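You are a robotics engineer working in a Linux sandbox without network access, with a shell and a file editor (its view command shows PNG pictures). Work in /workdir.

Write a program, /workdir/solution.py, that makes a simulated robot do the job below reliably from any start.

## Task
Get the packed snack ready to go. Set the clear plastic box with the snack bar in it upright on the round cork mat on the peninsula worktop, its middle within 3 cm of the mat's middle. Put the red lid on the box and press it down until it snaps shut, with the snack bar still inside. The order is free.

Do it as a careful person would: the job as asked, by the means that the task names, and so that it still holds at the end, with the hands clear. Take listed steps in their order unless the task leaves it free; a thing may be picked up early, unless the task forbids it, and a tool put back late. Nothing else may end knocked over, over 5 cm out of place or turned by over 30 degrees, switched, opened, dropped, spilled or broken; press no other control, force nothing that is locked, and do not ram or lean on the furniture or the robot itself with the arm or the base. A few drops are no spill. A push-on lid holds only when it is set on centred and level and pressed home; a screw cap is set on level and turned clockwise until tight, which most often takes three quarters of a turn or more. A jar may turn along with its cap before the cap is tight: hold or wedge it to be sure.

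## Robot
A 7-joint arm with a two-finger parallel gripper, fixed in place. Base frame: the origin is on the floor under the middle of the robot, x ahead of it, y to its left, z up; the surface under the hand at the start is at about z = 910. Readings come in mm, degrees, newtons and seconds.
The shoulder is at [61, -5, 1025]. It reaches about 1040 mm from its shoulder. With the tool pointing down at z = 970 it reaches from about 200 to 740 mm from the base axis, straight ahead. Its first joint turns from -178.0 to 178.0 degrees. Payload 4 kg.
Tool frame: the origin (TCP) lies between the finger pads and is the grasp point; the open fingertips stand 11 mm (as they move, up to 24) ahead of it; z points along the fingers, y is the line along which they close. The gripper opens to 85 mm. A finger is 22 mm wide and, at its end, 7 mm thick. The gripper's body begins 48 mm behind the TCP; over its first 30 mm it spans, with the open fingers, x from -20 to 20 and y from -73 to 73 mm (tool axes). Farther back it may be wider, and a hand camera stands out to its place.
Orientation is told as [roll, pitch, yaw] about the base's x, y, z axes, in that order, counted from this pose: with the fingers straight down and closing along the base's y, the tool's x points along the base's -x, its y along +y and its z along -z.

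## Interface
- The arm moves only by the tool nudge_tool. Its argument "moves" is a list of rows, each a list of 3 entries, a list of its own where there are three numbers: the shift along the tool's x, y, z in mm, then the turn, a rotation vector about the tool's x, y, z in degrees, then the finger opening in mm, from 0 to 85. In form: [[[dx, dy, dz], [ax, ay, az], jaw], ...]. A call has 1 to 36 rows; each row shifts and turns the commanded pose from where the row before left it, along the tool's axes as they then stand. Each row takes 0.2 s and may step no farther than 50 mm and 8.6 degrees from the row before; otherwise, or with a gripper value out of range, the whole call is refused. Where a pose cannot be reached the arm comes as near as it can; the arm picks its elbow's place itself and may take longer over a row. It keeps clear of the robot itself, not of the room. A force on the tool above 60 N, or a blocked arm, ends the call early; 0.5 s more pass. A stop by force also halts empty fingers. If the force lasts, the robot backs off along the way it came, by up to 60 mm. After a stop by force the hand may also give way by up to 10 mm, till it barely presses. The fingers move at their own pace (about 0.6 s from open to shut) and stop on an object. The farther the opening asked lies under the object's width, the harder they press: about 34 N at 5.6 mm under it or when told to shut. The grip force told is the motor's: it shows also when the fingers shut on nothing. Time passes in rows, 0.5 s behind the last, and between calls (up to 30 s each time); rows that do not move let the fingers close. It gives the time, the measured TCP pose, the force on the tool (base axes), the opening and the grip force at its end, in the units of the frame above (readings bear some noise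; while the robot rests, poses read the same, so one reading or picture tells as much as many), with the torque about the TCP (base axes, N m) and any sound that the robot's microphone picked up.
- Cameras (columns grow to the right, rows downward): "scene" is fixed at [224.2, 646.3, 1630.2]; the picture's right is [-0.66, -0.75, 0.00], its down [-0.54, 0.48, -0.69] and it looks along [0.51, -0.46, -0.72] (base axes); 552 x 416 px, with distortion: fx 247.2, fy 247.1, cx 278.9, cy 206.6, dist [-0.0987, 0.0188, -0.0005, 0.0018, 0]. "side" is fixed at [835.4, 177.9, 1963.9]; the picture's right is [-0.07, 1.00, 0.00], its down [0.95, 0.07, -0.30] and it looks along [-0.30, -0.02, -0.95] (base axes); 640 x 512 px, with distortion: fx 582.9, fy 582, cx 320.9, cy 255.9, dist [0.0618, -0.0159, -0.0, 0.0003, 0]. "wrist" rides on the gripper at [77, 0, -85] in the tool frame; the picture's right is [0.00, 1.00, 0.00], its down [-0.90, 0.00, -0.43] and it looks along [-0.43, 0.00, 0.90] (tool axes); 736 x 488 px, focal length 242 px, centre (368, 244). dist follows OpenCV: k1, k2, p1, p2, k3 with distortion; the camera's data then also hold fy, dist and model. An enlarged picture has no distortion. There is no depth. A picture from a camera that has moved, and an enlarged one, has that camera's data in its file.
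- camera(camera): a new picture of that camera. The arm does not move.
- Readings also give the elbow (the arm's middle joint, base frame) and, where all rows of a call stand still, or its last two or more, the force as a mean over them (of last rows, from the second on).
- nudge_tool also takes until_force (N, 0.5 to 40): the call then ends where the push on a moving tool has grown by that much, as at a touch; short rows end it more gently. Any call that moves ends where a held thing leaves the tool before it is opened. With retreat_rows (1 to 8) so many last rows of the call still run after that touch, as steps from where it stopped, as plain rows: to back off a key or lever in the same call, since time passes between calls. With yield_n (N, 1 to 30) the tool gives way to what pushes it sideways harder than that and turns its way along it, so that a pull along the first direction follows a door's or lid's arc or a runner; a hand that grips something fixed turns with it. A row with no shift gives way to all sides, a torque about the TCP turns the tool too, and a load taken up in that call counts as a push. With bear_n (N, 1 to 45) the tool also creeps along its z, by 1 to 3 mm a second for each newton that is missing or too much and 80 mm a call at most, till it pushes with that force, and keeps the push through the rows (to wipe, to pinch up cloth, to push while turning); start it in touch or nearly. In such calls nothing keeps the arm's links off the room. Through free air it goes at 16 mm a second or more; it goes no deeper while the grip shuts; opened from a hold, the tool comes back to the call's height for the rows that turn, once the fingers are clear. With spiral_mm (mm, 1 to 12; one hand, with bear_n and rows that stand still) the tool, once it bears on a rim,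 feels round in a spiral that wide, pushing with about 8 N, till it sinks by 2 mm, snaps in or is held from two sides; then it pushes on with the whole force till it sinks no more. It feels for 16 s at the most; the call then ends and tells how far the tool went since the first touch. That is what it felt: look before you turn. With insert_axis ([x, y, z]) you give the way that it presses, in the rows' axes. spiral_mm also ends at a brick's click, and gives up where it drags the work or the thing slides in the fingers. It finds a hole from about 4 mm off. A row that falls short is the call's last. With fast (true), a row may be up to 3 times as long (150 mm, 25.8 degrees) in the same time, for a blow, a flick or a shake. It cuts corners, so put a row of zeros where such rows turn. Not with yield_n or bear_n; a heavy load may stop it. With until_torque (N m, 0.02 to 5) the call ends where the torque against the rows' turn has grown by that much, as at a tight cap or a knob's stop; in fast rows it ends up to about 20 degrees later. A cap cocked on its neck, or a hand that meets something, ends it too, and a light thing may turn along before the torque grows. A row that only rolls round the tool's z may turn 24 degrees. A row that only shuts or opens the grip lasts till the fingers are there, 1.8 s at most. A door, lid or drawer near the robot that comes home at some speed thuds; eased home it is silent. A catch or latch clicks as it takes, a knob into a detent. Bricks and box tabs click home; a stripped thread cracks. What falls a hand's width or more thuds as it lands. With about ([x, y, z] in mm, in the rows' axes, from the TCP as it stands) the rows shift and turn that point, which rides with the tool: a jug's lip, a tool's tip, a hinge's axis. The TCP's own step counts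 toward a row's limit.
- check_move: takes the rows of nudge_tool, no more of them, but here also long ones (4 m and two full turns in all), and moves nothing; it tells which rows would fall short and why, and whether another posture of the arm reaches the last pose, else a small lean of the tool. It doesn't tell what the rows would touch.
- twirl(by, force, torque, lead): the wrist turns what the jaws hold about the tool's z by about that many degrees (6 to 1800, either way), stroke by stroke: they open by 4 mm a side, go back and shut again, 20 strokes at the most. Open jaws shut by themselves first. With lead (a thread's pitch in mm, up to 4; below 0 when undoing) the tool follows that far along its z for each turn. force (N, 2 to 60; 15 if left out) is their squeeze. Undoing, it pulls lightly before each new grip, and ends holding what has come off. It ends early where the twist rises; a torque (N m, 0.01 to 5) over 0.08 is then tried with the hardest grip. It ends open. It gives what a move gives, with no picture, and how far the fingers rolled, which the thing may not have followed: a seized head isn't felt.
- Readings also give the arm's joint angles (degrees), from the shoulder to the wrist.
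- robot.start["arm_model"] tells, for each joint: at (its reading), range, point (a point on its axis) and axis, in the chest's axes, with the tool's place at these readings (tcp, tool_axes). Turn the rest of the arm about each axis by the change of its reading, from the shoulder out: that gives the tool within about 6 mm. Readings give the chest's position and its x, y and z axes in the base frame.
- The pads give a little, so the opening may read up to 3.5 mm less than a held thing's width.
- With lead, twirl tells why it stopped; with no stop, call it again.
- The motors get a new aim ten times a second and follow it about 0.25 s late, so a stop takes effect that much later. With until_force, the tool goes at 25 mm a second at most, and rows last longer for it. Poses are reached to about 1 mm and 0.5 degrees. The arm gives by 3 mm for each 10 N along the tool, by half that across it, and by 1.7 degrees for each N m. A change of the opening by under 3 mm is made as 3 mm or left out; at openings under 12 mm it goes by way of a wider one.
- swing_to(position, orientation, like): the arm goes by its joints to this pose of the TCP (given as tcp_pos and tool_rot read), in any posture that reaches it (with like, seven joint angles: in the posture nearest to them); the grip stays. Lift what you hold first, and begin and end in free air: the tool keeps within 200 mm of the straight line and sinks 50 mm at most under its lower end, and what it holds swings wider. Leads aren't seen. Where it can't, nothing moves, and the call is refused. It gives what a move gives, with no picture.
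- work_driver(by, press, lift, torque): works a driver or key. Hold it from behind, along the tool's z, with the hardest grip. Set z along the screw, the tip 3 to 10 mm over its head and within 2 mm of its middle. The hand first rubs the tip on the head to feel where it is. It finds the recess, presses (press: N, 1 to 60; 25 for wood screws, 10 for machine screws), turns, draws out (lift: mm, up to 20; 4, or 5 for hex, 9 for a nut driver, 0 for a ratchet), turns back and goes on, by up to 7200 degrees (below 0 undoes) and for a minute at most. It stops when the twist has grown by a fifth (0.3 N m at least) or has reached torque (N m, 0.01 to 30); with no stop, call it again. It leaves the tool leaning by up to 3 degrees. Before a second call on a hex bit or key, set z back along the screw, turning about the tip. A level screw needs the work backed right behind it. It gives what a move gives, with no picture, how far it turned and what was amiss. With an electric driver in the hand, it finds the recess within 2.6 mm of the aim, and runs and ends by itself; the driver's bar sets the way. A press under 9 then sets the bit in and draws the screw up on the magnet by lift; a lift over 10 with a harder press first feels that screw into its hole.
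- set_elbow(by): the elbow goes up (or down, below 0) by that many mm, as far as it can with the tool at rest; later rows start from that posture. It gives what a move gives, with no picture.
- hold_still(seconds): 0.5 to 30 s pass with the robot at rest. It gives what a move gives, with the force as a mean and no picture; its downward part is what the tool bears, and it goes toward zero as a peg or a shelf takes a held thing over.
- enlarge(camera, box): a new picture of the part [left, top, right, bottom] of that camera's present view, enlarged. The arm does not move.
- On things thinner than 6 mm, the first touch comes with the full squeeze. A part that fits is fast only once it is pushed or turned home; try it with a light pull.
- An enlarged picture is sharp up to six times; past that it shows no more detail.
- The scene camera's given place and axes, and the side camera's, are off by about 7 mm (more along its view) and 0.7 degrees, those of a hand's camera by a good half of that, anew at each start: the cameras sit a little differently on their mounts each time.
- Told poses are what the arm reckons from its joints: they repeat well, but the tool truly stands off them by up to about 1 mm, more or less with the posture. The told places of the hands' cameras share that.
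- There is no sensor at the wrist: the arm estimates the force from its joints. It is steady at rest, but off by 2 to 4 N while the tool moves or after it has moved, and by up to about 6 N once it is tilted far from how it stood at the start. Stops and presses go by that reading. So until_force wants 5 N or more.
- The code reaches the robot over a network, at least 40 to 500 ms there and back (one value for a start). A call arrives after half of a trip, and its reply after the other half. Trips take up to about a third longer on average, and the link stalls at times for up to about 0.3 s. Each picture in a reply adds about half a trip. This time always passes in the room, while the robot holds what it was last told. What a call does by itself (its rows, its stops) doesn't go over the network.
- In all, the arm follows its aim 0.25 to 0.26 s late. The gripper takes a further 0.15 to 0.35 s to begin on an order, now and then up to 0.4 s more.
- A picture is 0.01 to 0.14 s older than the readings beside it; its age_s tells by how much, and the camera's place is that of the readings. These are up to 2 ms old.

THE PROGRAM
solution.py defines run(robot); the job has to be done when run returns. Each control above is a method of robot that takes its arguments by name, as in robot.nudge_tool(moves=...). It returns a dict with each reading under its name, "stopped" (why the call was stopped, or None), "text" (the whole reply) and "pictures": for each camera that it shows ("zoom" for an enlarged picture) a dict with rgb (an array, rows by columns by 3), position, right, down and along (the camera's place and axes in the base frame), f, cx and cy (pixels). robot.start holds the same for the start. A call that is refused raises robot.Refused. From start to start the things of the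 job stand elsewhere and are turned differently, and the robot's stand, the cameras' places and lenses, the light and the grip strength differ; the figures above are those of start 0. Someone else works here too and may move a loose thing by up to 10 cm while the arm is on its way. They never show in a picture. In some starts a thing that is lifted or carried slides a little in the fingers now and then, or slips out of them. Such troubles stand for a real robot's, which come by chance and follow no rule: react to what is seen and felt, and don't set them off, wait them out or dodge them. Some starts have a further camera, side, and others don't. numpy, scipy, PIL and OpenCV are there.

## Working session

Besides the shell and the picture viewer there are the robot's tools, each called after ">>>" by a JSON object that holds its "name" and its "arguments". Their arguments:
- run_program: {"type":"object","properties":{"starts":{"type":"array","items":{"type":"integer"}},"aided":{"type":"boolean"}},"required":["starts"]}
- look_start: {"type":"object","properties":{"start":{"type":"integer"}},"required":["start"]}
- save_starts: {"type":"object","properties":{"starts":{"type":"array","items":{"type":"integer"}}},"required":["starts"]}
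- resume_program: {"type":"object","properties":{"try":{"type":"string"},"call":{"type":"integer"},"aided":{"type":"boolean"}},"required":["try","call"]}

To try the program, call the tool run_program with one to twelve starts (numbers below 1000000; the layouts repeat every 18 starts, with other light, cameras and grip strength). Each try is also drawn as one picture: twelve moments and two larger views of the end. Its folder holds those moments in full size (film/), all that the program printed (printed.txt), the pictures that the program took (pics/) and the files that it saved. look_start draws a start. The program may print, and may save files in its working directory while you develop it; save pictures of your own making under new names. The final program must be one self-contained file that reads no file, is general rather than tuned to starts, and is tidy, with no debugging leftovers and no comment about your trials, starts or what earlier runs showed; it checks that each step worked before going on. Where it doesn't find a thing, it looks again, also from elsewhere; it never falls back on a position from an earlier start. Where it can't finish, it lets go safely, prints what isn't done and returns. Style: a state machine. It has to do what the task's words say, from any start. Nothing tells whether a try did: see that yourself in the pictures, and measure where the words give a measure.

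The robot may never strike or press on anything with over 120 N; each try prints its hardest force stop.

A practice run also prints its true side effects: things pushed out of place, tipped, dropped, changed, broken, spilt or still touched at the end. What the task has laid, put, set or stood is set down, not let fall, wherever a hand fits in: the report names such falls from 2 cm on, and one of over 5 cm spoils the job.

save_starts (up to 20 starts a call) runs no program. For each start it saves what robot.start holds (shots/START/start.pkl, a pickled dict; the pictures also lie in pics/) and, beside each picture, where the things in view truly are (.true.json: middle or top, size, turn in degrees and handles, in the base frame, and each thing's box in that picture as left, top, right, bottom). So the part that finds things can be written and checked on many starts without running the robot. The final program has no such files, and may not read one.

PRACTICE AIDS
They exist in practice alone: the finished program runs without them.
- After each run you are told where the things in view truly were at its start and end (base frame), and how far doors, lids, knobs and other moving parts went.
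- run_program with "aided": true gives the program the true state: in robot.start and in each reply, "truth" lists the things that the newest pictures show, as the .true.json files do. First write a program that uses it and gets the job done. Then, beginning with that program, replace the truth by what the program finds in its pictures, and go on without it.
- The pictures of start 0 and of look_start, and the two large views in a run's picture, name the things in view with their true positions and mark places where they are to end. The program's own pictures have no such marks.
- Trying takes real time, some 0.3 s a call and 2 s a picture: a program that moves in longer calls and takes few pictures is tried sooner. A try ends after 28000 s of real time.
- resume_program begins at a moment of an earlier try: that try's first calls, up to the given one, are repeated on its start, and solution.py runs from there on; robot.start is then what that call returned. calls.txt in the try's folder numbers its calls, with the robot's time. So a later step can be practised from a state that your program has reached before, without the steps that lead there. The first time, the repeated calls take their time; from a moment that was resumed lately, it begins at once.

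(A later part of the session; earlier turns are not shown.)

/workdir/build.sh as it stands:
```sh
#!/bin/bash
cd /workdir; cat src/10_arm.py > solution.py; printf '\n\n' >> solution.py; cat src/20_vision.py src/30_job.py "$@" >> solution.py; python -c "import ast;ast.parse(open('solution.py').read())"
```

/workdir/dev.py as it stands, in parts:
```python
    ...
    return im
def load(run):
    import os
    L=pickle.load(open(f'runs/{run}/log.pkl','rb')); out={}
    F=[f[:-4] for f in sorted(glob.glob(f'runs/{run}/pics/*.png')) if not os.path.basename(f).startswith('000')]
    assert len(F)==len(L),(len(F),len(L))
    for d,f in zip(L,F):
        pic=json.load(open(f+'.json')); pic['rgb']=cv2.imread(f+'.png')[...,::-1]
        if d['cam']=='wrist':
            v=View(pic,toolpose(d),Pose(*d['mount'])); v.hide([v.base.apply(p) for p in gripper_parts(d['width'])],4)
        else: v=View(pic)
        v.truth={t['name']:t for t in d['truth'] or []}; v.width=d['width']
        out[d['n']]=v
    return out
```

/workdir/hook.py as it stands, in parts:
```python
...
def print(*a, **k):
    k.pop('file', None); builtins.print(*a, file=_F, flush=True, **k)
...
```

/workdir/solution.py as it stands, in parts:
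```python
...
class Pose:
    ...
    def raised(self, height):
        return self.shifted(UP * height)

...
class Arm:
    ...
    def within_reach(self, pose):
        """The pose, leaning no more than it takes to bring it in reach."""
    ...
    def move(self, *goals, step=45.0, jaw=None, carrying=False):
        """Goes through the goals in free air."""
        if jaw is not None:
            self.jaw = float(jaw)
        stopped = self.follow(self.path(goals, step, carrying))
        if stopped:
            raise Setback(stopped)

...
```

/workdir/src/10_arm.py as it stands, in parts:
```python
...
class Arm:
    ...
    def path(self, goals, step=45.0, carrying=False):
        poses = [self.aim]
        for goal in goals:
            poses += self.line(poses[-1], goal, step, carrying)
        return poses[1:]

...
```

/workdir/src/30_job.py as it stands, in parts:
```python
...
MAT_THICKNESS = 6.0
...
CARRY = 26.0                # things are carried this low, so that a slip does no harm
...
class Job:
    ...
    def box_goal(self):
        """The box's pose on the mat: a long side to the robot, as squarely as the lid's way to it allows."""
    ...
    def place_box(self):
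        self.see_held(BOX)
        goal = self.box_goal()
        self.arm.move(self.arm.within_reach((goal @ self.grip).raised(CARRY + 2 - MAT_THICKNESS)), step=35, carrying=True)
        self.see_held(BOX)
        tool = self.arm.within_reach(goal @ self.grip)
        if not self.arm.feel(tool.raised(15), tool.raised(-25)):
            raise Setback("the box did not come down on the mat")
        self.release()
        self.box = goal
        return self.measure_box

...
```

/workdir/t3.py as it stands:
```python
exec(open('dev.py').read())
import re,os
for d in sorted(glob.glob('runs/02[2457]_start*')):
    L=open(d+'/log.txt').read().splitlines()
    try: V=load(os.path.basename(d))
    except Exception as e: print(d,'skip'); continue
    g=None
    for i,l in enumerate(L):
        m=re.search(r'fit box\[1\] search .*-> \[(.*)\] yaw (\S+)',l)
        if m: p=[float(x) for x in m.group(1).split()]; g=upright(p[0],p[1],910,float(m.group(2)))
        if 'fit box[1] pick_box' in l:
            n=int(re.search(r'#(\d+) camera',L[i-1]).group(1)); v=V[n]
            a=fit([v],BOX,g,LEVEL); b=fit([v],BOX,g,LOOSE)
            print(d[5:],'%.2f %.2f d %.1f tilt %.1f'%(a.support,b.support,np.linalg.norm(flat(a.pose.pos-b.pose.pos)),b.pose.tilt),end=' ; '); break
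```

```bash
cd /workdir && python - <<'E'
s=open('dev.py').read()
s=s.replace("def load(run):","def load(run,only=None):").replace("    for d,f in zip(L,F):\n","    for d,f in zip(L,F):\n        if only and d['n'] not in only: continue\n")
open('dev.py','w').write(s)
s=open('t3.py').read()
s=s.replace("""    try: V=load(os.path.basename(d))
    except Exception as e: print(d,'skip'); continue
""","").replace("v=V[n]","v=load(os.path.basename(d),[n])[n]")
open('t3.py','w').write(s)
E
python t3.py
```

```text
022_start18 1.00 1.00 d 0.2 tilt 0.2 ; 022_start20 1.00 1.00 d 0.3 tilt 0.4 ; 022_start23 1.00 1.00 d 0.5 tilt 0.5 ; 022_start24 1.00 1.00 d 0.0 tilt 0.1 ; 022_start25 1.00 1.00 d 0.6 tilt 0.7 ; 022_start26 1.00 1.00 d 0.3 tilt 0.3 ; 022_start27 1.00 1.00 d 0.5 tilt 0.6 ; 022_start28 1.00 1.00 d 0.1 tilt 0.1 ; 022_start29 1.00 1.00 d 0.5 tilt 0.5 ; 022_start30 1.00 1.00 d 0.3 tilt 0.3 ; 022_start31 1.00 1.00 d 0.6 tilt 0.6 ; 022_start32 1.00 1.00 d 0.0 tilt 0.0 ; 024_start41 1.00 1.00 d 0.2 tilt 0.2 ; 024_start42 1.00 1.00 d 0.5 tilt 0.5 ; 024_start43 1.00 1.00 d 0.3 tilt 0.3 ; 024_start44 0.99 0.99 d 0.1 tilt 0.1 ; 024_start45 1.00 1.00 d 0.8 tilt 0.8 ; 024_start46 1.00 1.00 d 0.4 tilt 0.5 ; 024_start47 1.00 1.00 d 0.6 tilt 0.7 ; 024_start48 1.00 1.00 d 0.1 tilt 0.1 ; 025_start41 1.00 1.00 d 0.2 tilt 0.2 ; 025_start47 1.00 1.00 d 0.6 tilt 0.6 ; 027_start34 1.00 1.00 d 0.4 tilt 0.5 ; 027_start35 1.00 1.00 d 0.8 tilt 0.8 ; 027_start39 1.00 1.00 d 0.5 tilt 0.5 ; 027_start43 0.99 0.99 d 0.4 tilt 0.4 ; 
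```

```bash
cd /workdir && python - <<'E'
p='src/30_job.py'; s=open(p).read()
old='''        goal = self.box_goal()
        self.arm.move(self.arm.within_reach((goal @ self.grip).raised(CARRY + 2 - MAT_THICKNESS)), step=35, carrying=True)
'''
new='''        goal = self.box_goal()
        over = self.arm.within_reach((goal @ self.grip).raised(CARRY + 2 - MAT_THICKNESS))
        self.arm.move(over, step=35, carrying=True)
'''
assert old in s; open(p,'w').write(s.replace(old,new))
E
./build.sh; rm -rf src_v3; cp -r src src_v3; grep -c truth solution.py; tail -5 solution.py
```

```text
0
        return self.survey


def run(robot):
    Job(robot).run()
```

>>> {"name": "run_program", "arguments": {"starts": [100,101,102,103,104,105,106,107,108,109,110,111]}}

```text
start 100: the program ran to its end; ended at 98 s after 56 calls; force stops 0; side effects: none; picture: runs/028_start100/film.png
truly, at the start (base frame, mm): food box middle [460.0, 499.0, 940.0], turned 90.0 degrees; round place mat middle [504.0, 142.0, 913.0], turned 112.0 degrees; snack bar middle [460.0, 499.0, 924.0], turned 90.0 degrees
truly, at the end (base frame, mm): food box middle [505.0, 149.0, 946.0], turned 108.0 degrees; round place mat middle [504.0, 142.0, 913.0], turned 112.0 degrees; lid middle [505.0, 149.0, 975.0], turned 108.0 degrees; snack bar middle [505.0, 147.0, 930.0], turned 109.0 degrees
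Done: the box is shut and stands 7 mm from the mat's middle.

start 101: the program ran to its end; ended at 90 s after 55 calls; force stops 0; side effects: none; picture: runs/028_start101/film.png
truly, at the start (base frame, mm): food box middle [460.0, 351.0, 940.0], turned 90.0 degrees; round place mat middle [626.0, -54.0, 913.0], turned 87.0 degrees; snack bar middle [460.0, 351.0, 924.0], turned 90.0 degrees
truly, at the end (base frame, mm): food box middle [630.0, -50.0, 946.0], turned 85.0 degrees; round place mat middle [626.0, -54.0, 913.0], turned 87.0 degrees; lid middle [630.0, -50.0, 975.0], turned 85.0 degrees; snack bar middle [630.0, -50.0, 930.0], turned 85.0 degrees
Done: the box is shut and stands 6 mm from the mat's middle.

start 102: the program ran to its end; ended at 91 s after 56 calls; force stops 0; side effects: none; picture: runs/028_start102/film.png
truly, at the start (base frame, mm): food box middle [460.0, 492.0, 940.0], turned 90.0 degrees; round place mat middle [530.0, 138.0, 913.0], turned -114.0 degrees; lid middle [460.0, -128.0, 928.0], turned 90.0 degrees; snack bar middle [460.0, 492.0, 924.0], turned 90.0 degrees
truly, at the end (base frame, mm): food box middle [525.0, 132.0, 946.0], turned 106.0 degrees; round place mat middle [530.0, 138.0, 913.0], turned -114.0 degrees; lid middle [525.0, 132.0, 975.0], turned 106.0 degrees; snack bar middle [524.0, 131.0, 930.0], turned 106.0 degrees
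Done: the box is shut and stands 9 mm from the mat's middle.

start 103: the program ran to its end; ended at 98 s after 54 calls; force stops 0; side effects: none; picture: runs/028_start103/film.png
truly, at the start (base frame, mm): food box middle [527.0, 310.0, 940.0], turned 90.0 degrees; round place mat middle [589.0, -34.0, 913.0], turned -123.0 degrees; snack bar middle [527.0, 310.0, 924.0], turned 90.0 degrees; apple middle [767.0, 350.0, 943.0], turned 90.0 degrees
truly, at the end (base frame, mm): food box middle [587.0, -29.0, 946.0], turned 87.0 degrees; round place mat middle [589.0, -34.0, 913.0], turned -123.0 degrees; lid middle [587.0, -29.0, 975.0], turned 87.0 degrees; snack bar middle [587.0, -29.0, 930.0], turned 87.0 degrees
Done: the box is shut and stands 7 mm from the mat's middle.

start 104: the program ran to its end; ended at 92 s after 55 calls; force stops 0; side effects: none; picture: runs/028_start104/film.png
truly, at the start (base frame, mm): food box middle [510.0, 495.0, 940.0], turned 90.0 degrees; round place mat middle [459.0, 160.0, 913.0], turned -92.0 degrees; lid middle [510.0, -125.0, 928.0], turned 90.0 degrees
truly, at the end (base frame, mm): food box middle [466.0, 164.0, 946.0], turned 113.0 degrees; round place mat middle [459.0, 160.0, 913.0], turned -92.0 degrees; lid middle [466.0, 164.0, 975.0], turned 113.0 degrees; snack bar middle [466.0, 162.0, 930.0], turned 112.0 degrees
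Done: the box is shut and stands 6 mm from the mat's middle.

start 105: the program ran to its end; ended at 148 s after 95 calls; force stops 0; side effects: none; picture: runs/028_start105/film.png
truly, at the start (base frame, mm): food box middle [613.0, 310.0, 940.0], turned 90.0 degrees; round place mat middle [755.0, -51.0, 913.0], turned 30.0 degrees; snack bar middle [613.0, 310.0, 924.0], turned 90.0 degrees
truly, at the end (base frame, mm): food box middle [760.0, -55.0, 946.0], turned 86.0 degrees; round place mat middle [755.0, -51.0, 913.0], turned 30.0 degrees; lid middle [760.0, -55.0, 975.0], turned 86.0 degrees; snack bar middle [767.0, -55.0, 930.0], turned 87.0 degrees
place_box: the box is not in the fingers as it should be
place_box: the box is not in the fingers as it should be
place_box: the box is not in the fingers as it should be
Done: the box is shut and stands 7 mm from the mat's middle.

start 106: the program ran to its end; ended at 89 s after 55 calls; force stops 0; side effects: none; picture: runs/028_start106/film.png
truly, at the start (base frame, mm): food box middle [510.0, 368.0, 940.0], turned 90.0 degrees; round place mat middle [689.0, 24.0, 913.0], turned 110.0 degrees; lid middle [510.0, -252.0, 928.0], turned 90.0 degrees
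truly, at the end (base frame, mm): food box middle [699.0, 32.0, 946.0], turned 94.0 degrees; round place mat middle [689.0, 24.0, 913.0], turned 110.0 degrees; lid middle [699.0, 32.0, 975.0], turned 94.0 degrees; snack bar middle [698.0, 31.0, 930.0], turned 93.0 degrees
Done: the box is shut and stands 12 mm from the mat's middle.

start 107: the program ran to its end; ended at 94 s after 56 calls; force stops 0; side effects: none; picture: runs/028_start107/film.png
truly, at the start (base frame, mm): food box middle [504.0, 310.0, 940.0], turned 90.0 degrees; round place mat middle [629.0, -1.0, 913.0], turned -7.0 degrees; lid middle [504.0, -310.0, 928.0], turned 90.0 degrees; snack bar middle [504.0, 310.0, 924.0], turned 90.0 degrees
truly, at the end (base frame, mm): food box middle [632.0, 0.0, 946.0], turned 90.0 degrees; round place mat middle [629.0, -1.0, 913.0], turned -7.0 degrees; lid middle [632.0, 0.0, 975.0], turned 90.0 degrees; snack bar middle [632.0, 0.0, 930.0], turned 90.0 degrees
Done: the box is shut and stands 2 mm from the mat's middle.

start 108: the program ran to its end; ended at 108 s after 69 calls; force stops 0; side effects: none; picture: runs/028_start108/film.png
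truly, at the start (base frame, mm): food box middle [560.0, 473.0, 940.0], turned 90.0 degrees; round place mat middle [594.0, 120.0, 913.0], turned 141.0 degrees; lid middle [560.0, -147.0, 928.0], turned 90.0 degrees
truly, at the end (base frame, mm): food box middle [591.0, 133.0, 946.0], turned 103.0 degrees; round place mat middle [594.0, 120.0, 913.0], turned 141.0 degrees; lid middle [591.0, 133.0, 975.0], turned 103.0 degrees; snack bar middle [596.0, 134.0, 930.0], turned 103.0 degrees
place_box: the box is not in the fingers as it should be
Done: the box is shut and stands 13 mm from the mat's middle.

start 109: the program ran to its end; ended at 90 s after 55 calls; force stops 0; side effects: none; picture: runs/028_start109/film.png
truly, at the start (base frame, mm): food box middle [510.0, 396.0, 940.0], turned 90.0 degrees; round place mat middle [673.0, 46.0, 913.0], turned 26.0 degrees; lid middle [510.0, -224.0, 928.0], turned 90.0 degrees
truly, at the end (base frame, mm): food box middle [680.0, 44.0, 946.0], turned 94.0 degrees; round place mat middle [673.0, 46.0, 913.0], turned 26.0 degrees; lid middle [680.0, 44.0, 975.0], turned 94.0 degrees; snack bar middle [679.0, 44.0, 930.0], turned 94.0 degrees
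Done: the box is shut and stands 6 mm from the mat's middle.

start 110: the program ran to its end; ended at 87 s after 56 calls; force stops 0; side effects: none; picture: runs/028_start110/film.png
truly, at the start (base frame, mm): food box middle [544.0, 310.0, 940.0], turned 90.0 degrees; round place mat middle [577.0, 0.0, 913.0], turned 168.0 degrees; snack bar middle [544.0, 310.0, 924.0], turned 90.0 degrees
truly, at the end (base frame, mm): food box middle [579.0, 1.0, 946.0], turned 90.0 degrees; round place mat middle [577.0, 0.0, 913.0], turned 168.0 degrees; lid middle [579.0, 1.0, 975.0], turned 90.0 degrees; snack bar middle [579.0, 1.0, 930.0], turned 90.0 degrees
Done: the box is shut and stands 2 mm from the mat's middle.

start 111: the program ran to its end; ended at 87 s after 54 calls; force stops 0; side effects: none; picture: runs/028_start111/film.png
truly, at the start (base frame, mm): food box middle [560.0, 465.0, 940.0], turned 90.0 degrees; round place mat middle [618.0, 133.0, 913.0], turned -174.0 degrees; lid middle [560.0, -155.0, 928.0], turned 90.0 degrees
truly, at the end (base frame, mm): food box middle [616.0, 127.0, 946.0], turned 104.0 degrees; round place mat middle [618.0, 133.0, 913.0], turned -174.0 degrees; lid middle [616.0, 127.0, 975.0], turned 104.0 degrees; snack bar middle [615.0, 126.0, 930.0], turned 104.0 degrees
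Done: the box is shut and stands 7 mm from the mat's middle.
```

```bash
cd /workdir && ls runs/028_start105/pics | grep png | tr '\n' ' '; echo; ls runs/028_start108/pics | grep png | tr '\n' ' '; echo; cut -c1-110 runs/028_start105/calls.txt | sed -n 1,50p
```

```text
000_scene.png 000_side.png 000_wrist.png 004_wrist.png 011_wrist.png 017_wrist.png 024_wrist.png 027_wrist.png 033_wrist.png 040_wrist.png 044_wrist.png 050_wrist.png 057_wrist.png 060_wrist.png 066_wrist.png 068_wrist.png 074_wrist.png 077_wrist.png 079_wrist.png 082_wrist.png 089_wrist.png 091_wrist.png 093_wrist.png 097_wrist.png 101_wrist.png 104_wrist.png 116_wrist.png 
000_scene.png 000_side.png 000_wrist.png 004_wrist.png 010_wrist.png 016_wrist.png 024_wrist.png 027_wrist.png 033_wrist.png 035_wrist.png 041_wrist.png 044_wrist.png 046_wrist.png 049_wrist.png 056_wrist.png 058_wrist.png 061_wrist.png 065_wrist.png 069_wrist.png 072_wrist.png 085_wrist.png 
1 1.3 s nudge_tool
2 9.4 s swing_to
3 9.5 s camera
4 14.2 s nudge_tool
5 18.0 s nudge_tool
6 19.4 s nudge_tool
7 23.1 s nudge_tool
8 23.1 s camera
9 24.1 s nudge_tool
10 26.4 s nudge_tool
11 27.6 s nudge_tool
12 28.5 s nudge_tool
13 28.6 s camera
14 30.9 s nudge_tool
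15 32.0 s nudge_tool
16 33.2 s nudge_tool
17 34.8 s nudge_tool
18 38.2 s swing_to
19 38.2 s camera
20 43.2 s nudge_tool
21 43.2 s camera
22 44.1 s nudge_tool
23 46.3 s nudge_tool
24 47.6 s nudge_tool
25 48.6 s nudge_tool
26 48.6 s camera
27 51.0 s nudge_tool
28 52.4 s nudge_tool
29 53.7 s nudge_tool
30 55.2 s nudge_tool
31 58.6 s swing_to
32 58.7 s camera
33 63.7 s nudge_tool
34 63.8 s camera
35 64.7 s nudge_tool
36 66.8 s nudge_tool
37 68.0 s nudge_tool
38 68.9 s nudge_tool
39 69.0 s camera
40 71.4 s nudge_tool
41 72.5 s nudge_tool
42 73.8 s nudge_tool
43 75.2 s nudge_tool
44 78.5 s swing_to
45 78.6 s camera
46 84.0 s nudge_tool
47 84.0 s camera
48 85.0 s nudge_tool
49 87.1 s nudge_tool
50 88.3 s nudge_tool
```

```bash
cd /workdir && python - <<'E'
import cv2,numpy as np
F=['105/pics/017','105/pics/033','105/pics/050','105/pics/066','108/pics/016','108/pics/033']
ims=[]
for f in F:
    im=cv2.imread('runs/028_start'+f+'_wrist.png')[60:440,120:620].copy(); cv2.putText(im,f,(5,15),0,0.5,(0,255,0),1); ims.append(im)
cv2.imwrite('o.png',np.vstack([np.hstack(ims[:3]),np.hstack(ims[3:])]))
E
```

```text
(no output)
```

View /workdir/o.png

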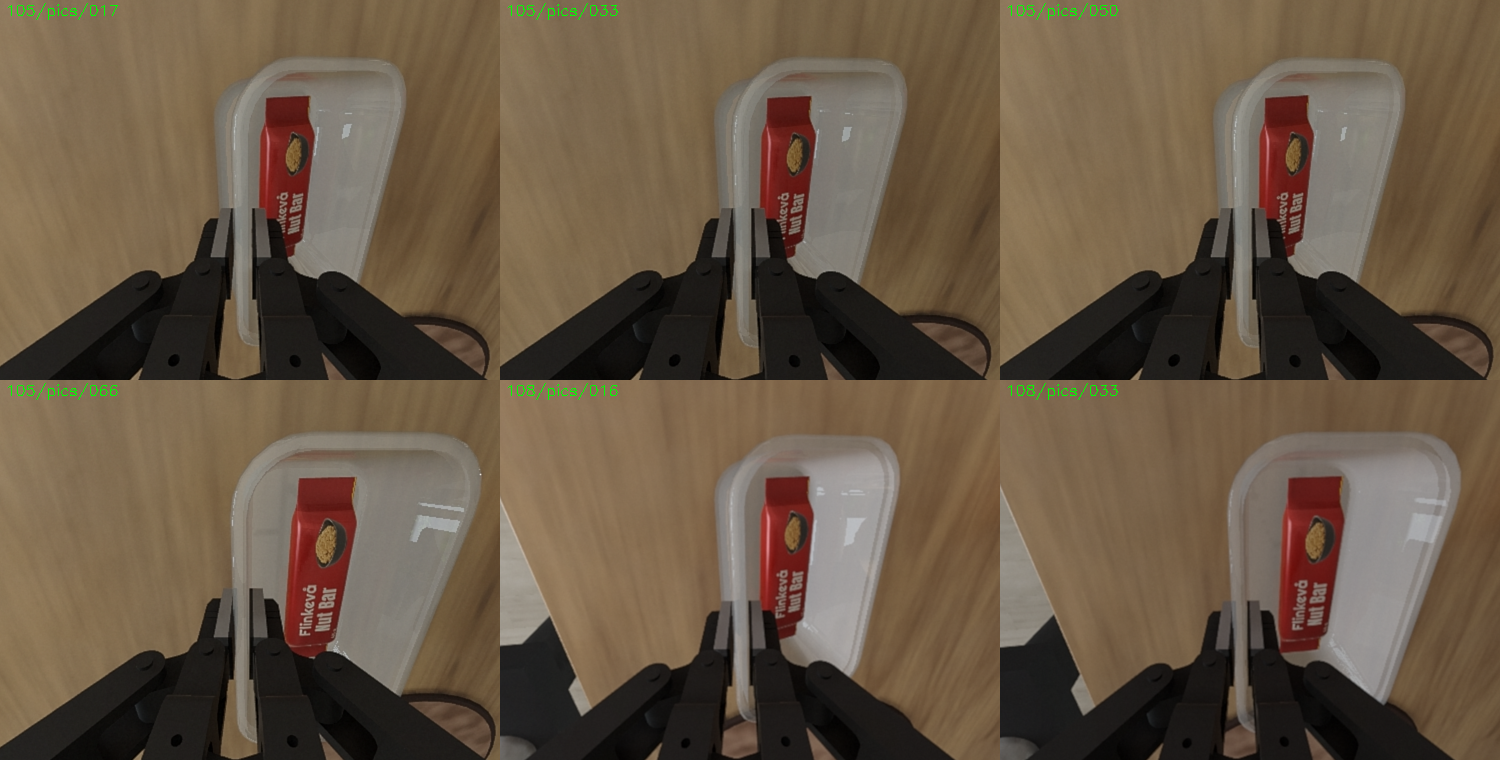

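```bash
cd /workdir && ./build.sh hook.py
```

```text
(no output)
```

>>> {"name": "run_program", "arguments": {"starts": [105,108], "aided": true}}

```text
start 105: the program ran to its end; ended at 87 s after 56 calls; force stops 0; side effects: none; picture: runs/029_start105/film.png
truly, at the start (base frame, mm): food box middle [613.0, 310.0, 940.0], turned 90.0 degrees; round place mat middle [755.0, -51.0, 913.0], turned 30.0 degrees; snack bar middle [613.0, 310.0, 924.0], turned 90.0 degrees
truly, at the end (base frame, mm): food box middle [762.0, -56.0, 946.0], turned 86.0 degrees; round place mat middle [755.0, -51.0, 913.0], turned 30.0 degrees; lid middle [762.0, -56.0, 975.0], turned 86.0 degrees; snack bar middle [760.0, -55.0, 930.0], turned 86.0 degrees
done

start 108: the program ran to its end; ended at 107 s after 69 calls; force stops 0; side effects: none; picture: runs/029_start108/film.png
truly, at the start (base frame, mm): food box middle [560.0, 473.0, 940.0], turned 90.0 degrees; round place mat middle [594.0, 120.0, 913.0], turned 141.0 degrees; lid middle [560.0, -147.0, 928.0], turned 90.0 degrees
truly, at the end (base frame, mm): food box middle [589.0, 134.0, 946.0], turned 103.0 degrees; round place mat middle [594.0, 120.0, 913.0], turned 141.0 degrees; lid middle [589.0, 134.0, 975.0], turned 103.0 degrees; snack bar middle [594.0, 135.0, 930.0], turned 103.0 degrees
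done
```

```bash
cd /workdir && ./build.sh; python rs.py 029; awk '/== pick_box/{p=1} /== survey|== measure_box/{p=0} p' runs/029_start105/log.txt | sed -e 's/q\[[^]]*\]//' -e 's/| snack[^|]*//' -e 's/; the commande//' -e 's/the force on the tool changed by as much/TOUCH/' | grep -v camera | cut -c1-170 | sed -n 1,70p
```

```text
029_start105  S f B b m L l s i P c [OK 8 mm]
029_start108  S f B b <box 0.31> <box 0.09> <box 0.66> [box is not in fingers as it should be] g S(t0 z10-27) B b m L l ~5° s i P c [OK 14 mm]
== pick_box
   #6 nudge t19.7 [756.0, -49.2, 1045.8]  w0.0 Fz-2.2   
   #7 nudge t23.4 [575.7, 311.6, 1023.5]  w38.0 Fz-1.7   
      fit box[1] pick_box sup 1.00 vis 0.74 -> [610.6 315.4 946.4] yaw -89.6 tilt 0.5
   #9 nudge t24.4 [569.3, 315.5, 1008.9]  w38.0 Fz-1.1   
   #10 nudge t26.6 [569.6, 315.6, 968.4]  w38.0 Fz-1.4   
   #11 nudge t27.9 [569.7, 315.6, 969.4]  w7.2 Fz-1.4    | food box [611.0, 310.0, 941.0] y90.0 t0 z[910.0, 971.0] 
   #12 nudge t28.9 [569.3, 315.4, 997.6]  w7.2 Fz-3.2    | food box [611.0, 310.0, 969.0] y90.0 t0 z[938.0, 999.0] 
== place_box
      fit box[1] see_held sup 1.00 vis 0.57 -> [607.7 315.5 975.9] yaw -89.7 tilt 0.6
      in hand change [ 0.3 -3.8  6.9] [-0.1 -0.3 -0.2]
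   #14 nudge t32.0 [716.5, -47.4, 989.8]  w7.2 Fz-4.9    | food box [758.0, -55.0, 961.0] y86.0 t1 z[930.0, 993.0] 
      fit box[1] see_held sup 1.00 vis 0.58 -> [755.1 -49.7 968.2] yaw -93.6 tilt 0.4
      in hand change [ 0.   0.2 -0.2] [ 0.2 -0.1 -0. ]
   #16 nudge t34.1 [717.3, -47.8, 975.5]  w7.2 Fz-2.5 stopped in row 7: TOUCH a   | food box [758.0, -55.0, 947.0] y86.0 t0 z[916.0, 977.0] 
   #17 nudge t35.3 [717.3, -47.8, 975.6]  w33.1 Fz-1.6    | food box [758.0, -55.0, 946.0] y86.0 t0 z[916.0, 977.0] 
```

```bash
cd /workdir && awk '/== pick_box/{p=1} /== survey|== measure_box/{p=0} p' runs/029_start108/log.txt | sed -e 's/q\[[^]]*\]//' -e 's/; the commande//' -e 's/the force on the tool changed by as much/TOUCH/' | grep -v camera | cut -c1-220 | sed -n 1,40p; for r in 022 023 024 027 029; do grep -h -A6 '== place_box' runs/${r}_start*/log.txt | grep -m100 'in hand change' ; done | awk '{print}' | python -c "
import sys,re
for l in sys.stdin:
    x=[float(a) for a in re.findall(r'-?\d+\.\d*',l)]
    if max(map(abs,x[3:]))>2: print(x)
"
```

```text
== pick_box
   #6 nudge t18.5 [585.3, 125.7, 1045.4]  w0.0 Fz-1.2   
   #7 nudge t21.8 [503.8, 474.9, 1024.4]  w38.0 Fz0.5   
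      fit box[1] pick_box sup 1.00 vis 0.82 -> [556.  467.3 940.3] yaw -89.5 tilt 0.6
   #9 nudge t22.8 [512.8, 466.4, 1009.5]  w38.0 Fz1.7   
   #10 nudge t25.0 [512.9, 466.2, 969.4]  w38.0 Fz0.5   
   #11 nudge t26.4 [513.1, 466.1, 970.7]  w7.2 Fz2.7    | food box [555.0, 473.0, 941.0] y90.0 t1 z[910.0, 972.0] | snack ba [556.0, 473.0, 925.0] y91.0 t1 z[914.0, 936.0]
   #12 nudge t27.3 [513.0, 466.9, 998.1]  w8.7 Fz-0.2    | food box [547.0, 473.0, 953.0] y90.0 t15 z[909.0, 997.0] | snack ba [550.0, 472.0, 936.0] y90.0 t15 z[919.0, 952.0]
== place_box
      fit box[1] see_held sup 0.31 vis 0.58 -> [549.9 466.  958.8] yaw -90.0 tilt 6.9
      fit box[1] see_held sup 0.09 vis 0.80 -> [551.9 491.2 964.5] yaw -89.5 tilt 38.2
      fit box[1] see_held sup 0.66 vis 0.58 -> [544.4 467.5 952.6] yaw -88.9 tilt 13.9
place_box: the box is not in the fingers as it should be
== let_go
   #14 nudge t29.8 [513.2, 466.7, 979.0]  w7.2 Fz1.4 stopped in row 8: TOUCH a   | food box [556.0, 474.0, 940.0] y90.0 t0 z[910.0, 971.0] | snack ba [564.0, 474.0, 924.0] y91.0 t0 z[914.0, 935.0]
   #15 nudge t31.2 [513.2, 466.7, 979.0]  w33.2 Fz1.2   
   #16 nudge t32.4 [512.8, 466.6, 1046.1]  w33.2 Fz0.5   
== pick_box
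   #20 nudge t42.5 [501.7, 477.2, 1026.2]  w38.4 Fz0.8   
      fit box[1] pick_box sup 1.00 vis 0.81 -> [552.  468.4 940.2] yaw -89.1 tilt 0.6
   #22 nudge t43.5 [509.1, 468.8, 1009.7]  w38.4 Fz-0.4   
   #23 nudge t45.7 [509.9, 468.5, 969.5]  w38.4 Fz1.6   
   #24 nudge t46.9 [510.0, 468.5, 969.7]  w7.2 Fz1.5    | food box [552.0, 474.0, 941.0] y91.0 t1 z[910.0, 971.0] | snack ba [557.0, 475.0, 925.0] y92.0 t1 z[914.0, 935.0]
   #25 nudge t47.9 [509.1, 468.3, 997.3]  w7.2 Fz-1.4    | food box [551.0, 474.0, 968.0] y91.0 t1 z[937.0, 999.0] | snack ba [556.0, 475.0, 952.0] y92.0 t1 z[942.0, 963.0]
== place_box
      fit box[1] see_held sup 1.00 vis 0.58 -> [546.9 468.5 969.5] yaw -88.7 tilt 1.3
      in hand change [ 0.7 -5.2  0.7] [-1.2 -0.4  0.4]
   #27 nudge t50.9 [548.4, 118.0, 995.2]  w7.2 Fz-1.4    | food box [589.0, 132.0, 967.0] y102.0 t3 z[932.0, 1002.0] | snack ba [594.0, 132.0, 951.0] y103.0 t3 z[938.0, 964.0]
      fit box[1] see_held sup 1.00 vis 0.57 -> [585.9 125.3 968.2] yaw -77.3 tilt 2.7
      in hand change [2.4 0.  0.1] [ 0.2 -2.9 -0.3]
   #29 nudge t53.1 [549.5, 117.6, 975.6]  w7.2 Fz1.4 stopped in row 7: TOUCH a   | food box [589.0, 133.0, 947.0] y102.0 t1 z[916.0, 979.0] | snack ba [594.0, 134.0, 932.0] y103.0 t1 z[920.0, 943.0]
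   #30 nudge t54.4 [549.4, 117.6, 975.5]  w32.9 Fz1.2    | food box [589.0, 132.0, 946.0] y102.0 t0 z[916.0, 977.0] | snack ba [594.0, 134.0, 930.0] y103.0 t0 z[920.0, 941.0]
[0.6, -13.7, -1.3, -11.1, -0.4, -0.2]
[3.6, -4.4, 5.6, -2.9, -3.4, -0.0]
[-1.1, -8.4, -7.9, -12.7, 0.3, 0.1]
```

```bash
cd /workdir && cmp solution.py runs/028_start100/solution.py && echo same
```

```text
same
```

>>> {"name": "run_program", "arguments": {"starts": [112,113,114,115,116,117,5001,20402,333333,71717,904211,640000]}}

```text
start 112: the program ran to its end; ended at 90 s after 55 calls; force stops 0; side effects: none; picture: runs/030_start112/film.png
truly, at the start (base frame, mm): food box middle [748.0, 310.0, 940.0], turned 90.0 degrees; round place mat middle [689.0, -42.0, 913.0], turned -20.0 degrees
truly, at the end (base frame, mm): food box middle [689.0, -39.0, 946.0], turned 87.0 degrees; round place mat middle [689.0, -42.0, 913.0], turned -20.0 degrees; lid middle [689.0, -39.0, 975.0], turned 87.0 degrees; snack bar middle [689.0, -39.0, 930.0], turned 87.0 degrees
Done: the box is shut and stands 4 mm from the mat's middle.

start 113: the program ran to its end; ended at 132 s after 74 calls; force stops 0; side effects: none; picture: runs/030_start113/film.png
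truly, at the start (base frame, mm): food box middle [560.0, 318.0, 940.0], turned 90.0 degrees; round place mat middle [750.0, -82.0, 913.0], turned 100.0 degrees; snack bar middle [560.0, 318.0, 924.0], turned 90.0 degrees
truly, at the end (base frame, mm): food box middle [748.0, -73.0, 946.0], turned 84.0 degrees; round place mat middle [750.0, -82.0, 913.0], turned 100.0 degrees; lid middle [748.0, -73.0, 975.0], turned 84.0 degrees; snack bar middle [747.0, -73.0, 930.0], turned 83.0 degrees
pick_lid: the thing slipped out of the fingers
Done: the box is shut and stands 10 mm from the mat's middle.

start 114: the program ran to its end; ended at 89 s after 55 calls; force stops 0; side effects: none; picture: runs/030_start114/film.png
truly, at the start (base frame, mm): food box middle [536.0, 360.0, 940.0], turned 90.0 degrees; round place mat middle [463.0, 13.0, 913.0], turned 94.0 degrees; snack bar middle [536.0, 360.0, 924.0], turned 90.0 degrees
truly, at the end (base frame, mm): food box middle [463.0, 18.0, 946.0], turned 108.0 degrees; round place mat middle [463.0, 13.0, 913.0], turned 94.0 degrees; lid middle [463.0, 18.0, 975.0], turned 108.0 degrees; snack bar middle [462.0, 16.0, 930.0], turned 108.0 degrees
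Done: the box is shut and stands 5 mm from the mat's middle.

start 115: the program ran to its end; ended at 100 s after 54 calls; force stops 0; side effects: none; picture: runs/030_start115/film.png
truly, at the start (base frame, mm): food box middle [460.0, 369.0, 940.0], turned 90.0 degrees; round place mat middle [610.0, 30.0, 913.0], turned -168.0 degrees; lid middle [460.0, -251.0, 928.0], turned 90.0 degrees
truly, at the end (base frame, mm): food box middle [619.0, 37.0, 946.0], turned 95.0 degrees; round place mat middle [610.0, 30.0, 913.0], turned -168.0 degrees; lid middle [619.0, 37.0, 975.0], turned 95.0 degrees; snack bar middle [618.0, 37.0, 930.0], turned 96.0 degrees
Done: the box is shut and stands 10 mm from the mat's middle.

start 116: the program ran to its end; ended at 96 s after 55 calls; force stops 0; side effects: none; picture: runs/030_start116/film.png
truly, at the start (base frame, mm): food box middle [577.0, 260.0, 940.0], turned 90.0 degrees; round place mat middle [661.0, -80.0, 913.0], turned -119.0 degrees; snack bar middle [577.0, 260.0, 924.0], turned 90.0 degrees
truly, at the end (base frame, mm): food box middle [662.0, -77.0, 946.0], turned 82.0 degrees; round place mat middle [661.0, -80.0, 913.0], turned -119.0 degrees; lid middle [662.0, -77.0, 975.0], turned 82.0 degrees; snack bar middle [662.0, -77.0, 930.0], turned 82.0 degrees
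Done: the box is shut and stands 3 mm from the mat's middle.

start 117: the program ran to its end; ended at 99 s after 55 calls; force stops 0; side effects: none; picture: runs/030_start117/film.png
truly, at the start (base frame, mm): food box middle [510.0, 505.0, 940.0], turned 90.0 degrees; round place mat middle [599.0, 154.0, 913.0], turned -81.0 degrees; lid middle [510.0, -115.0, 928.0], turned 90.0 degrees
truly, at the end (base frame, mm): food box middle [606.0, 159.0, 946.0], turned 107.0 degrees; round place mat middle [599.0, 154.0, 913.0], turned -81.0 degrees; lid middle [606.0, 159.0, 975.0], turned 107.0 degrees; snack bar middle [604.0, 157.0, 930.0], turned 105.0 degrees
Done: the box is shut and stands 7 mm from the mat's middle.

start 5001: the program ran to its end; ended at 89 s after 57 calls; force stops 0; side effects: none; picture: runs/030_start5001/film.png
truly, at the start (base frame, mm): food box middle [613.0, 310.0, 940.0], turned 90.0 degrees; round place mat middle [755.0, -51.0, 913.0], turned 30.0 degrees; snack bar middle [613.0, 310.0, 924.0], turned 90.0 degrees
truly, at the end (base frame, mm): food box middle [759.0, -50.0, 946.0], turned 86.0 degrees; round place mat middle [755.0, -51.0, 913.0], turned 30.0 degrees; lid middle [759.0, -50.0, 975.0], turned 86.0 degrees; snack bar middle [758.0, -50.0, 930.0], turned 86.0 degrees
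Done: the box is shut and stands 5 mm from the mat's middle.

start 20402: the program ran to its end; ended at 89 s after 56 calls; force stops 0; side effects: none; picture: runs/030_start20402/film.png
truly, at the start (base frame, mm): food box middle [577.0, 260.0, 940.0], turned 90.0 degrees; round place mat middle [661.0, -80.0, 913.0], turned -119.0 degrees; snack bar middle [577.0, 260.0, 924.0], turned 90.0 degrees
truly, at the end (base frame, mm): food box middle [657.0, -77.0, 946.0], turned 82.0 degrees; round place mat middle [661.0, -80.0, 913.0], turned -119.0 degrees; lid middle [657.0, -77.0, 975.0], turned 82.0 degrees; snack bar middle [657.0, -77.0, 930.0], turned 82.0 degrees
Done: the box is shut and stands 5 mm from the mat's middle.

start 333333: the program ran to its end; ended at 89 s after 56 calls; force stops 0; side effects: none; picture: runs/030_start333333/film.png
truly, at the start (base frame, mm): food box middle [510.0, 505.0, 940.0], turned 90.0 degrees; round place mat middle [599.0, 154.0, 913.0], turned -81.0 degrees; snack bar middle [510.0, 505.0, 924.0], turned 90.0 degrees; lid middle [510.0, -115.0, 928.0], turned 90.0 degrees
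truly, at the end (base frame, mm): food box middle [597.0, 160.0, 946.0], turned 107.0 degrees; round place mat middle [599.0, 154.0, 913.0], turned -81.0 degrees; lid middle [597.0, 160.0, 975.0], turned 107.0 degrees; snack bar middle [596.0, 159.0, 930.0], turned 107.0 degrees
Done: the box is shut and stands 7 mm from the mat's middle.

start 71717: the program ran to its end; ended at 93 s after 56 calls; force stops 0; side effects: none; picture: runs/030_start71717/film.png
truly, at the start (base frame, mm): food box middle [560.0, 318.0, 940.0], turned 90.0 degrees; round place mat middle [750.0, -82.0, 913.0], turned 100.0 degrees; lid middle [560.0, -302.0, 928.0], turned 90.0 degrees
truly, at the end (base frame, mm): food box middle [747.0, -82.0, 946.0], turned 83.0 degrees; round place mat middle [750.0, -82.0, 913.0], turned 100.0 degrees; lid middle [747.0, -82.0, 975.0], turned 83.0 degrees; snack bar middle [747.0, -82.0, 930.0], turned 83.0 degrees
Done: the box is shut and stands 3 mm from the mat's middle.

start 904211: the program ran to its end; ended at 126 s after 77 calls; force stops 0; side effects: none; picture: runs/030_start904211/film.png
truly, at the start (base frame, mm): food box middle [504.0, 310.0, 940.0], turned 90.0 degrees; round place mat middle [629.0, -1.0, 913.0], turned -7.0 degrees; snack bar middle [504.0, 310.0, 924.0], turned 90.0 degrees; apple middle [744.0, 350.0, 943.0], turned 90.0 degrees; lid middle [504.0, -310.0, 928.0], turned 90.0 degrees
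truly, at the end (base frame, mm): food box middle [626.0, 5.0, 946.0], turned 90.0 degrees; round place mat middle [629.0, -1.0, 913.0], turned -7.0 degrees; lid middle [626.0, 5.0, 975.0], turned 90.0 degrees; snack bar middle [634.0, 4.0, 930.0], turned 90.0 degrees
place_box: the box is not in the fingers as it should be
pick_lid: the thing slipped out of the fingers
Done: the box is shut and stands 7 mm from the mat's middle.

start 640000: the program ran to its end; ended at 97 s after 55 calls; force stops 0; side effects: none; picture: runs/030_start640000/film.png
truly, at the start (base frame, mm): food box middle [460.0, 499.0, 940.0], turned 90.0 degrees; round place mat middle [504.0, 142.0, 913.0], turned 111.0 degrees; lid middle [460.0, -122.0, 928.0], turned 90.0 degrees
truly, at the end (base frame, mm): food box middle [505.0, 138.0, 946.0], turned 107.0 degrees; round place mat middle [504.0, 142.0, 913.0], turned 111.0 degrees; lid middle [505.0, 138.0, 975.0], turned 107.0 degrees; snack bar middle [505.0, 137.0, 930.0], turned 107.0 degrees
Done: the box is shut and stands 4 mm from the mat's middle.
```

View /workdir/runs/030_start904211/film.png

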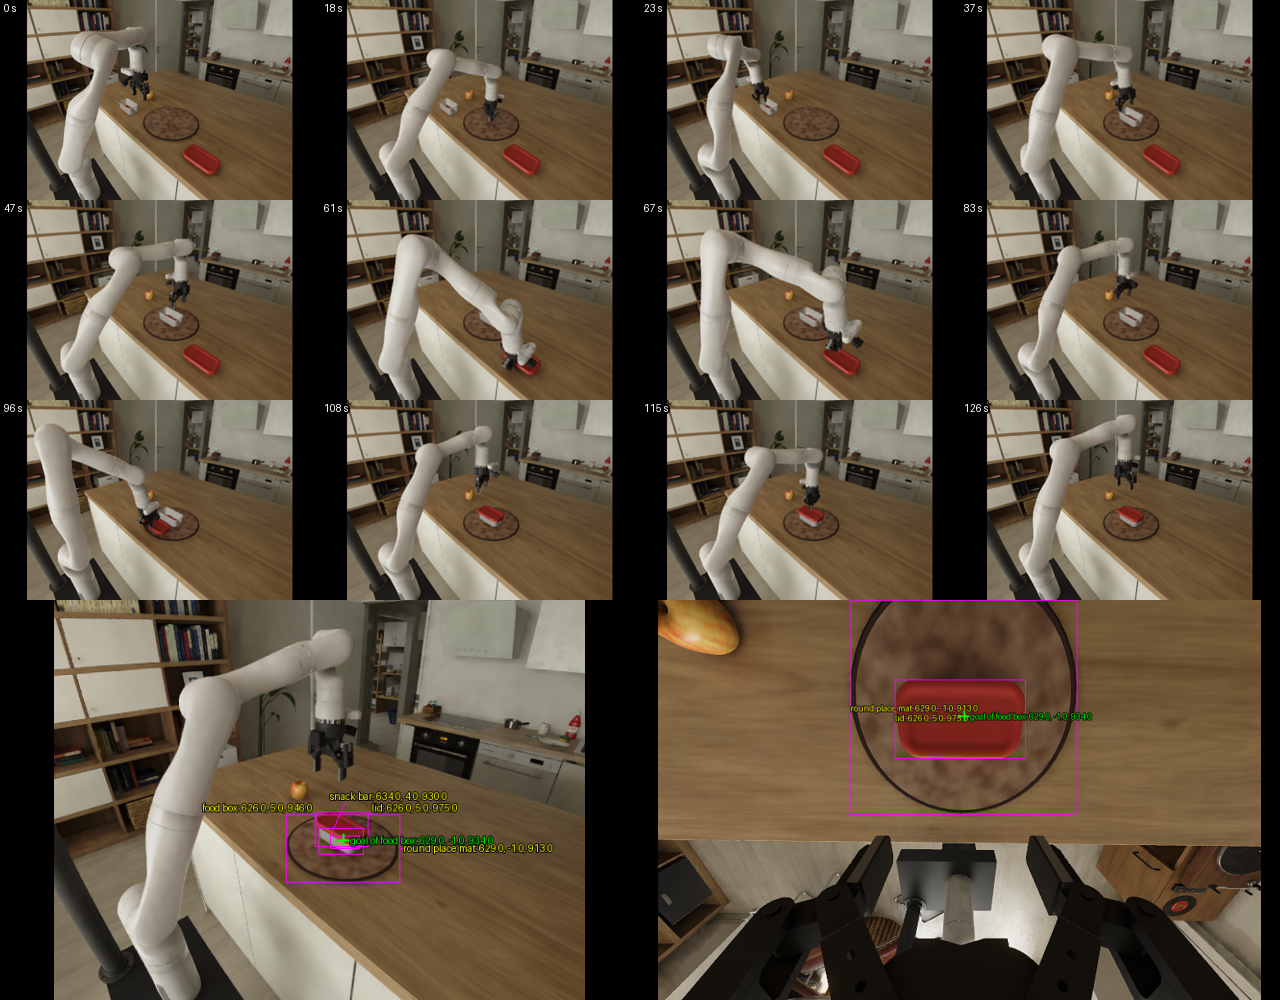

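>>> {"name": "run_program", "arguments": {"starts": [2000,2001,2002,2003,2004,2005,2006,2007,2008,2009,2010,2011]}}

```text
start 2000: the program ran to its end; ended at 95 s after 54 calls; force stops 0; side effects: none; picture: runs/031_start2000/film.png
truly, at the start (base frame, mm): food box middle [544.0, 310.0, 940.0], turned 90.0 degrees; round place mat middle [577.0, 0.0, 913.0], turned 168.0 degrees; snack bar middle [544.0, 310.0, 924.0], turned 90.0 degrees
truly, at the end (base frame, mm): food box middle [577.0, 2.0, 946.0], turned 91.0 degrees; round place mat middle [577.0, 0.0, 913.0], turned 168.0 degrees; lid middle [577.0, 2.0, 975.0], turned 91.0 degrees; snack bar middle [585.0, 2.0, 930.0], turned 90.0 degrees
Done: the box is shut and stands 2 mm from the mat's middle.

start 2001: the program ran to its end; ended at 117 s after 73 calls; force stops 0; side effects: none; picture: runs/031_start2001/film.png
truly, at the start (base frame, mm): food box middle [560.0, 465.0, 940.0], turned 90.0 degrees; round place mat middle [618.0, 133.0, 913.0], turned -174.0 degrees; lid middle [560.0, -155.0, 928.0], turned 90.0 degrees
truly, at the end (base frame, mm): food box middle [628.0, 141.0, 946.0], turned 105.0 degrees; round place mat middle [618.0, 133.0, 913.0], turned -174.0 degrees; lid middle [628.0, 141.0, 975.0], turned 105.0 degrees; snack bar middle [635.0, 142.0, 930.0], turned 105.0 degrees
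pick_lid: the thing slipped out of the fingers
Done: the box is shut and stands 12 mm from the mat's middle.

start 2002: the program ran to its end; ended at 88 s after 56 calls; force stops 0; side effects: none; picture: runs/031_start2002/film.png
truly, at the start (base frame, mm): food box middle [748.0, 310.0, 940.0], turned 90.0 degrees; round place mat middle [689.0, -42.0, 913.0], turned -20.0 degrees
truly, at the end (base frame, mm): food box middle [692.0, -33.0, 946.0], turned 87.0 degrees; round place mat middle [689.0, -42.0, 913.0], turned -20.0 degrees; lid middle [692.0, -33.0, 975.0], turned 87.0 degrees; snack bar middle [698.0, -35.0, 930.0], turned 86.0 degrees
Done: the box is shut and stands 9 mm from the mat's middle.

start 2003: the program ran to its end; ended at 93 s after 56 calls; force stops 0; side effects: none; picture: runs/031_start2003/film.png
truly, at the start (base frame, mm): food box middle [560.0, 318.0, 940.0], turned 90.0 degrees; round place mat middle [750.0, -82.0, 913.0], turned 100.0 degrees; lid middle [560.0, -302.0, 928.0], turned 90.0 degrees
truly, at the end (base frame, mm): food box middle [750.0, -87.0, 946.0], turned 84.0 degrees; round place mat middle [750.0, -82.0, 913.0], turned 100.0 degrees; lid middle [750.0, -87.0, 975.0], turned 84.0 degrees; snack bar middle [750.0, -87.0, 930.0], turned 84.0 degrees
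Done: the box is shut and stands 5 mm from the mat's middle.

start 2004: the program ran to its end; ended at 93 s after 56 calls; force stops 0; side effects: none; picture: runs/031_start2004/film.png
truly, at the start (base frame, mm): food box middle [536.0, 360.0, 940.0], turned 90.0 degrees; round place mat middle [463.0, 13.0, 913.0], turned 94.0 degrees; snack bar middle [536.0, 360.0, 924.0], turned 90.0 degrees
truly, at the end (base frame, mm): food box middle [468.0, 20.0, 946.0], turned 109.0 degrees; round place mat middle [463.0, 13.0, 913.0], turned 93.0 degrees; lid middle [468.0, 20.0, 975.0], turned 109.0 degrees; snack bar middle [468.0, 18.0, 930.0], turned 108.0 degrees
Done: the box is shut and stands 9 mm from the mat's middle.

start 2005: the program ran to its end; ended at 110 s after 69 calls; force stops 0; side effects: none; picture: runs/031_start2005/film.png
truly, at the start (base frame, mm): food box middle [460.0, 369.0, 940.0], turned 90.0 degrees; round place mat middle [610.0, 30.0, 913.0], turned -168.0 degrees; snack bar middle [460.0, 369.0, 924.0], turned 90.0 degrees
truly, at the end (base frame, mm): food box middle [607.0, 36.0, 946.0], turned 94.0 degrees; round place mat middle [610.0, 30.0, 913.0], turned -168.0 degrees; lid middle [607.0, 36.0, 975.0], turned 94.0 degrees; snack bar middle [615.0, 36.0, 930.0], turned 93.0 degrees
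place_box: the box is not in the fingers as it should be
Done: the box is shut and stands 8 mm from the mat's middle.

start 2006: the program ran to its end; ended at 142 s after 83 calls; force stops 0; side effects: none; picture: runs/031_start2006/film.png
truly, at the start (base frame, mm): food box middle [577.0, 260.0, 940.0], turned 90.0 degrees; round place mat middle [661.0, -80.0, 913.0], turned -119.0 degrees; snack bar middle [577.0, 260.0, 924.0], turned 90.0 degrees
truly, at the end (base frame, mm): food box middle [657.0, -75.0, 946.0], turned 82.0 degrees; round place mat middle [661.0, -80.0, 913.0], turned -119.0 degrees; lid middle [657.0, -75.0, 975.0], turned 82.0 degrees; snack bar middle [649.0, -74.0, 930.0], turned 82.0 degrees
seat_lid: the lid does not go into its seat
Done: the box is shut and stands 7 mm from the mat's middle.

start 2007: the program ran to its end; ended at 94 s after 57 calls; force stops 0; side effects: none; picture: runs/031_start2007/film.png
truly, at the start (base frame, mm): food box middle [510.0, 505.0, 940.0], turned 90.0 degrees; round place mat middle [599.0, 154.0, 913.0], turned -81.0 degrees; lid middle [510.0, -115.0, 928.0], turned 90.0 degrees
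truly, at the end (base frame, mm): food box middle [599.0, 146.0, 946.0], turned 105.0 degrees; round place mat middle [599.0, 154.0, 913.0], turned -81.0 degrees; lid middle [599.0, 146.0, 975.0], turned 105.0 degrees; snack bar middle [597.0, 144.0, 930.0], turned 104.0 degrees
Done: the box is shut and stands 7 mm from the mat's middle.

start 2008: the program ran to its end; ended at 106 s after 56 calls; force stops 0; side effects: none; picture: runs/031_start2008/film.png
truly, at the start (base frame, mm): food box middle [460.0, 499.0, 940.0], turned 90.0 degrees; round place mat middle [504.0, 142.0, 913.0], turned 112.0 degrees; snack bar middle [460.0, 499.0, 924.0], turned 90.0 degrees
truly, at the end (base frame, mm): food box middle [506.0, 142.0, 946.0], turned 108.0 degrees; round place mat middle [504.0, 142.0, 913.0], turned 112.0 degrees; lid middle [506.0, 142.0, 975.0], turned 108.0 degrees; snack bar middle [506.0, 141.0, 930.0], turned 107.0 degrees
Done: the box is shut and stands 1 mm from the mat's middle.

start 2009: the program ran to its end; ended at 89 s after 56 calls; force stops 0; side effects: none; picture: runs/031_start2009/film.png
truly, at the start (base frame, mm): food box middle [460.0, 351.0, 940.0], turned 90.0 degrees; round place mat middle [626.0, -54.0, 913.0], turned 87.0 degrees; lid middle [460.0, -269.0, 928.0], turned 90.0 degrees
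truly, at the end (base frame, mm): food box middle [627.0, -51.0, 946.0], turned 85.0 degrees; round place mat middle [626.0, -54.0, 913.0], turned 87.0 degrees; lid middle [627.0, -51.0, 975.0], turned 85.0 degrees; snack bar middle [627.0, -51.0, 930.0], turned 85.0 degrees
Done: the box is shut and stands 3 mm from the mat's middle.

start 2010: the program ran to its end; ended at 88 s after 56 calls; force stops 0; side effects: none; picture: runs/031_start2010/film.png
truly, at the start (base frame, mm): food box middle [460.0, 492.0, 940.0], turned 90.0 degrees; round place mat middle [530.0, 138.0, 913.0], turned -114.0 degrees; lid middle [460.0, -128.0, 928.0], turned 90.0 degrees
truly, at the end (base frame, mm): food box middle [542.0, 135.0, 946.0], turned 106.0 degrees; round place mat middle [530.0, 138.0, 913.0], turned -114.0 degrees; lid middle [542.0, 135.0, 975.0], turned 106.0 degrees; snack bar middle [538.0, 133.0, 930.0], turned 105.0 degrees
Done: the box is shut and stands 11 mm from the mat's middle.

start 2011: the program ran to its end; ended at 186 s after 111 calls; force stops 0; side effects: none; picture: runs/031_start2011/film.png
truly, at the start (base frame, mm): food box middle [527.0, 310.0, 940.0], turned 90.0 degrees; round place mat middle [589.0, -34.0, 913.0], turned -123.0 degrees; lid middle [527.0, -310.0, 928.0], turned 90.0 degrees
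truly, at the end (base frame, mm): food box middle [588.0, -26.0, 946.0], turned 87.0 degrees; round place mat middle [589.0, -34.0, 913.0], turned -123.0 degrees; lid middle [588.0, -26.0, 975.0], turned 86.0 degrees; snack bar middle [588.0, -26.0, 930.0], turned 87.0 degrees
pick_lid: the thing slipped out of the fingers
pick_lid: the thing slipped out of the fingers
bring_lid: the thing slipped out of the fingers
Done: the box is shut and stands 8 mm from the mat's middle.
```

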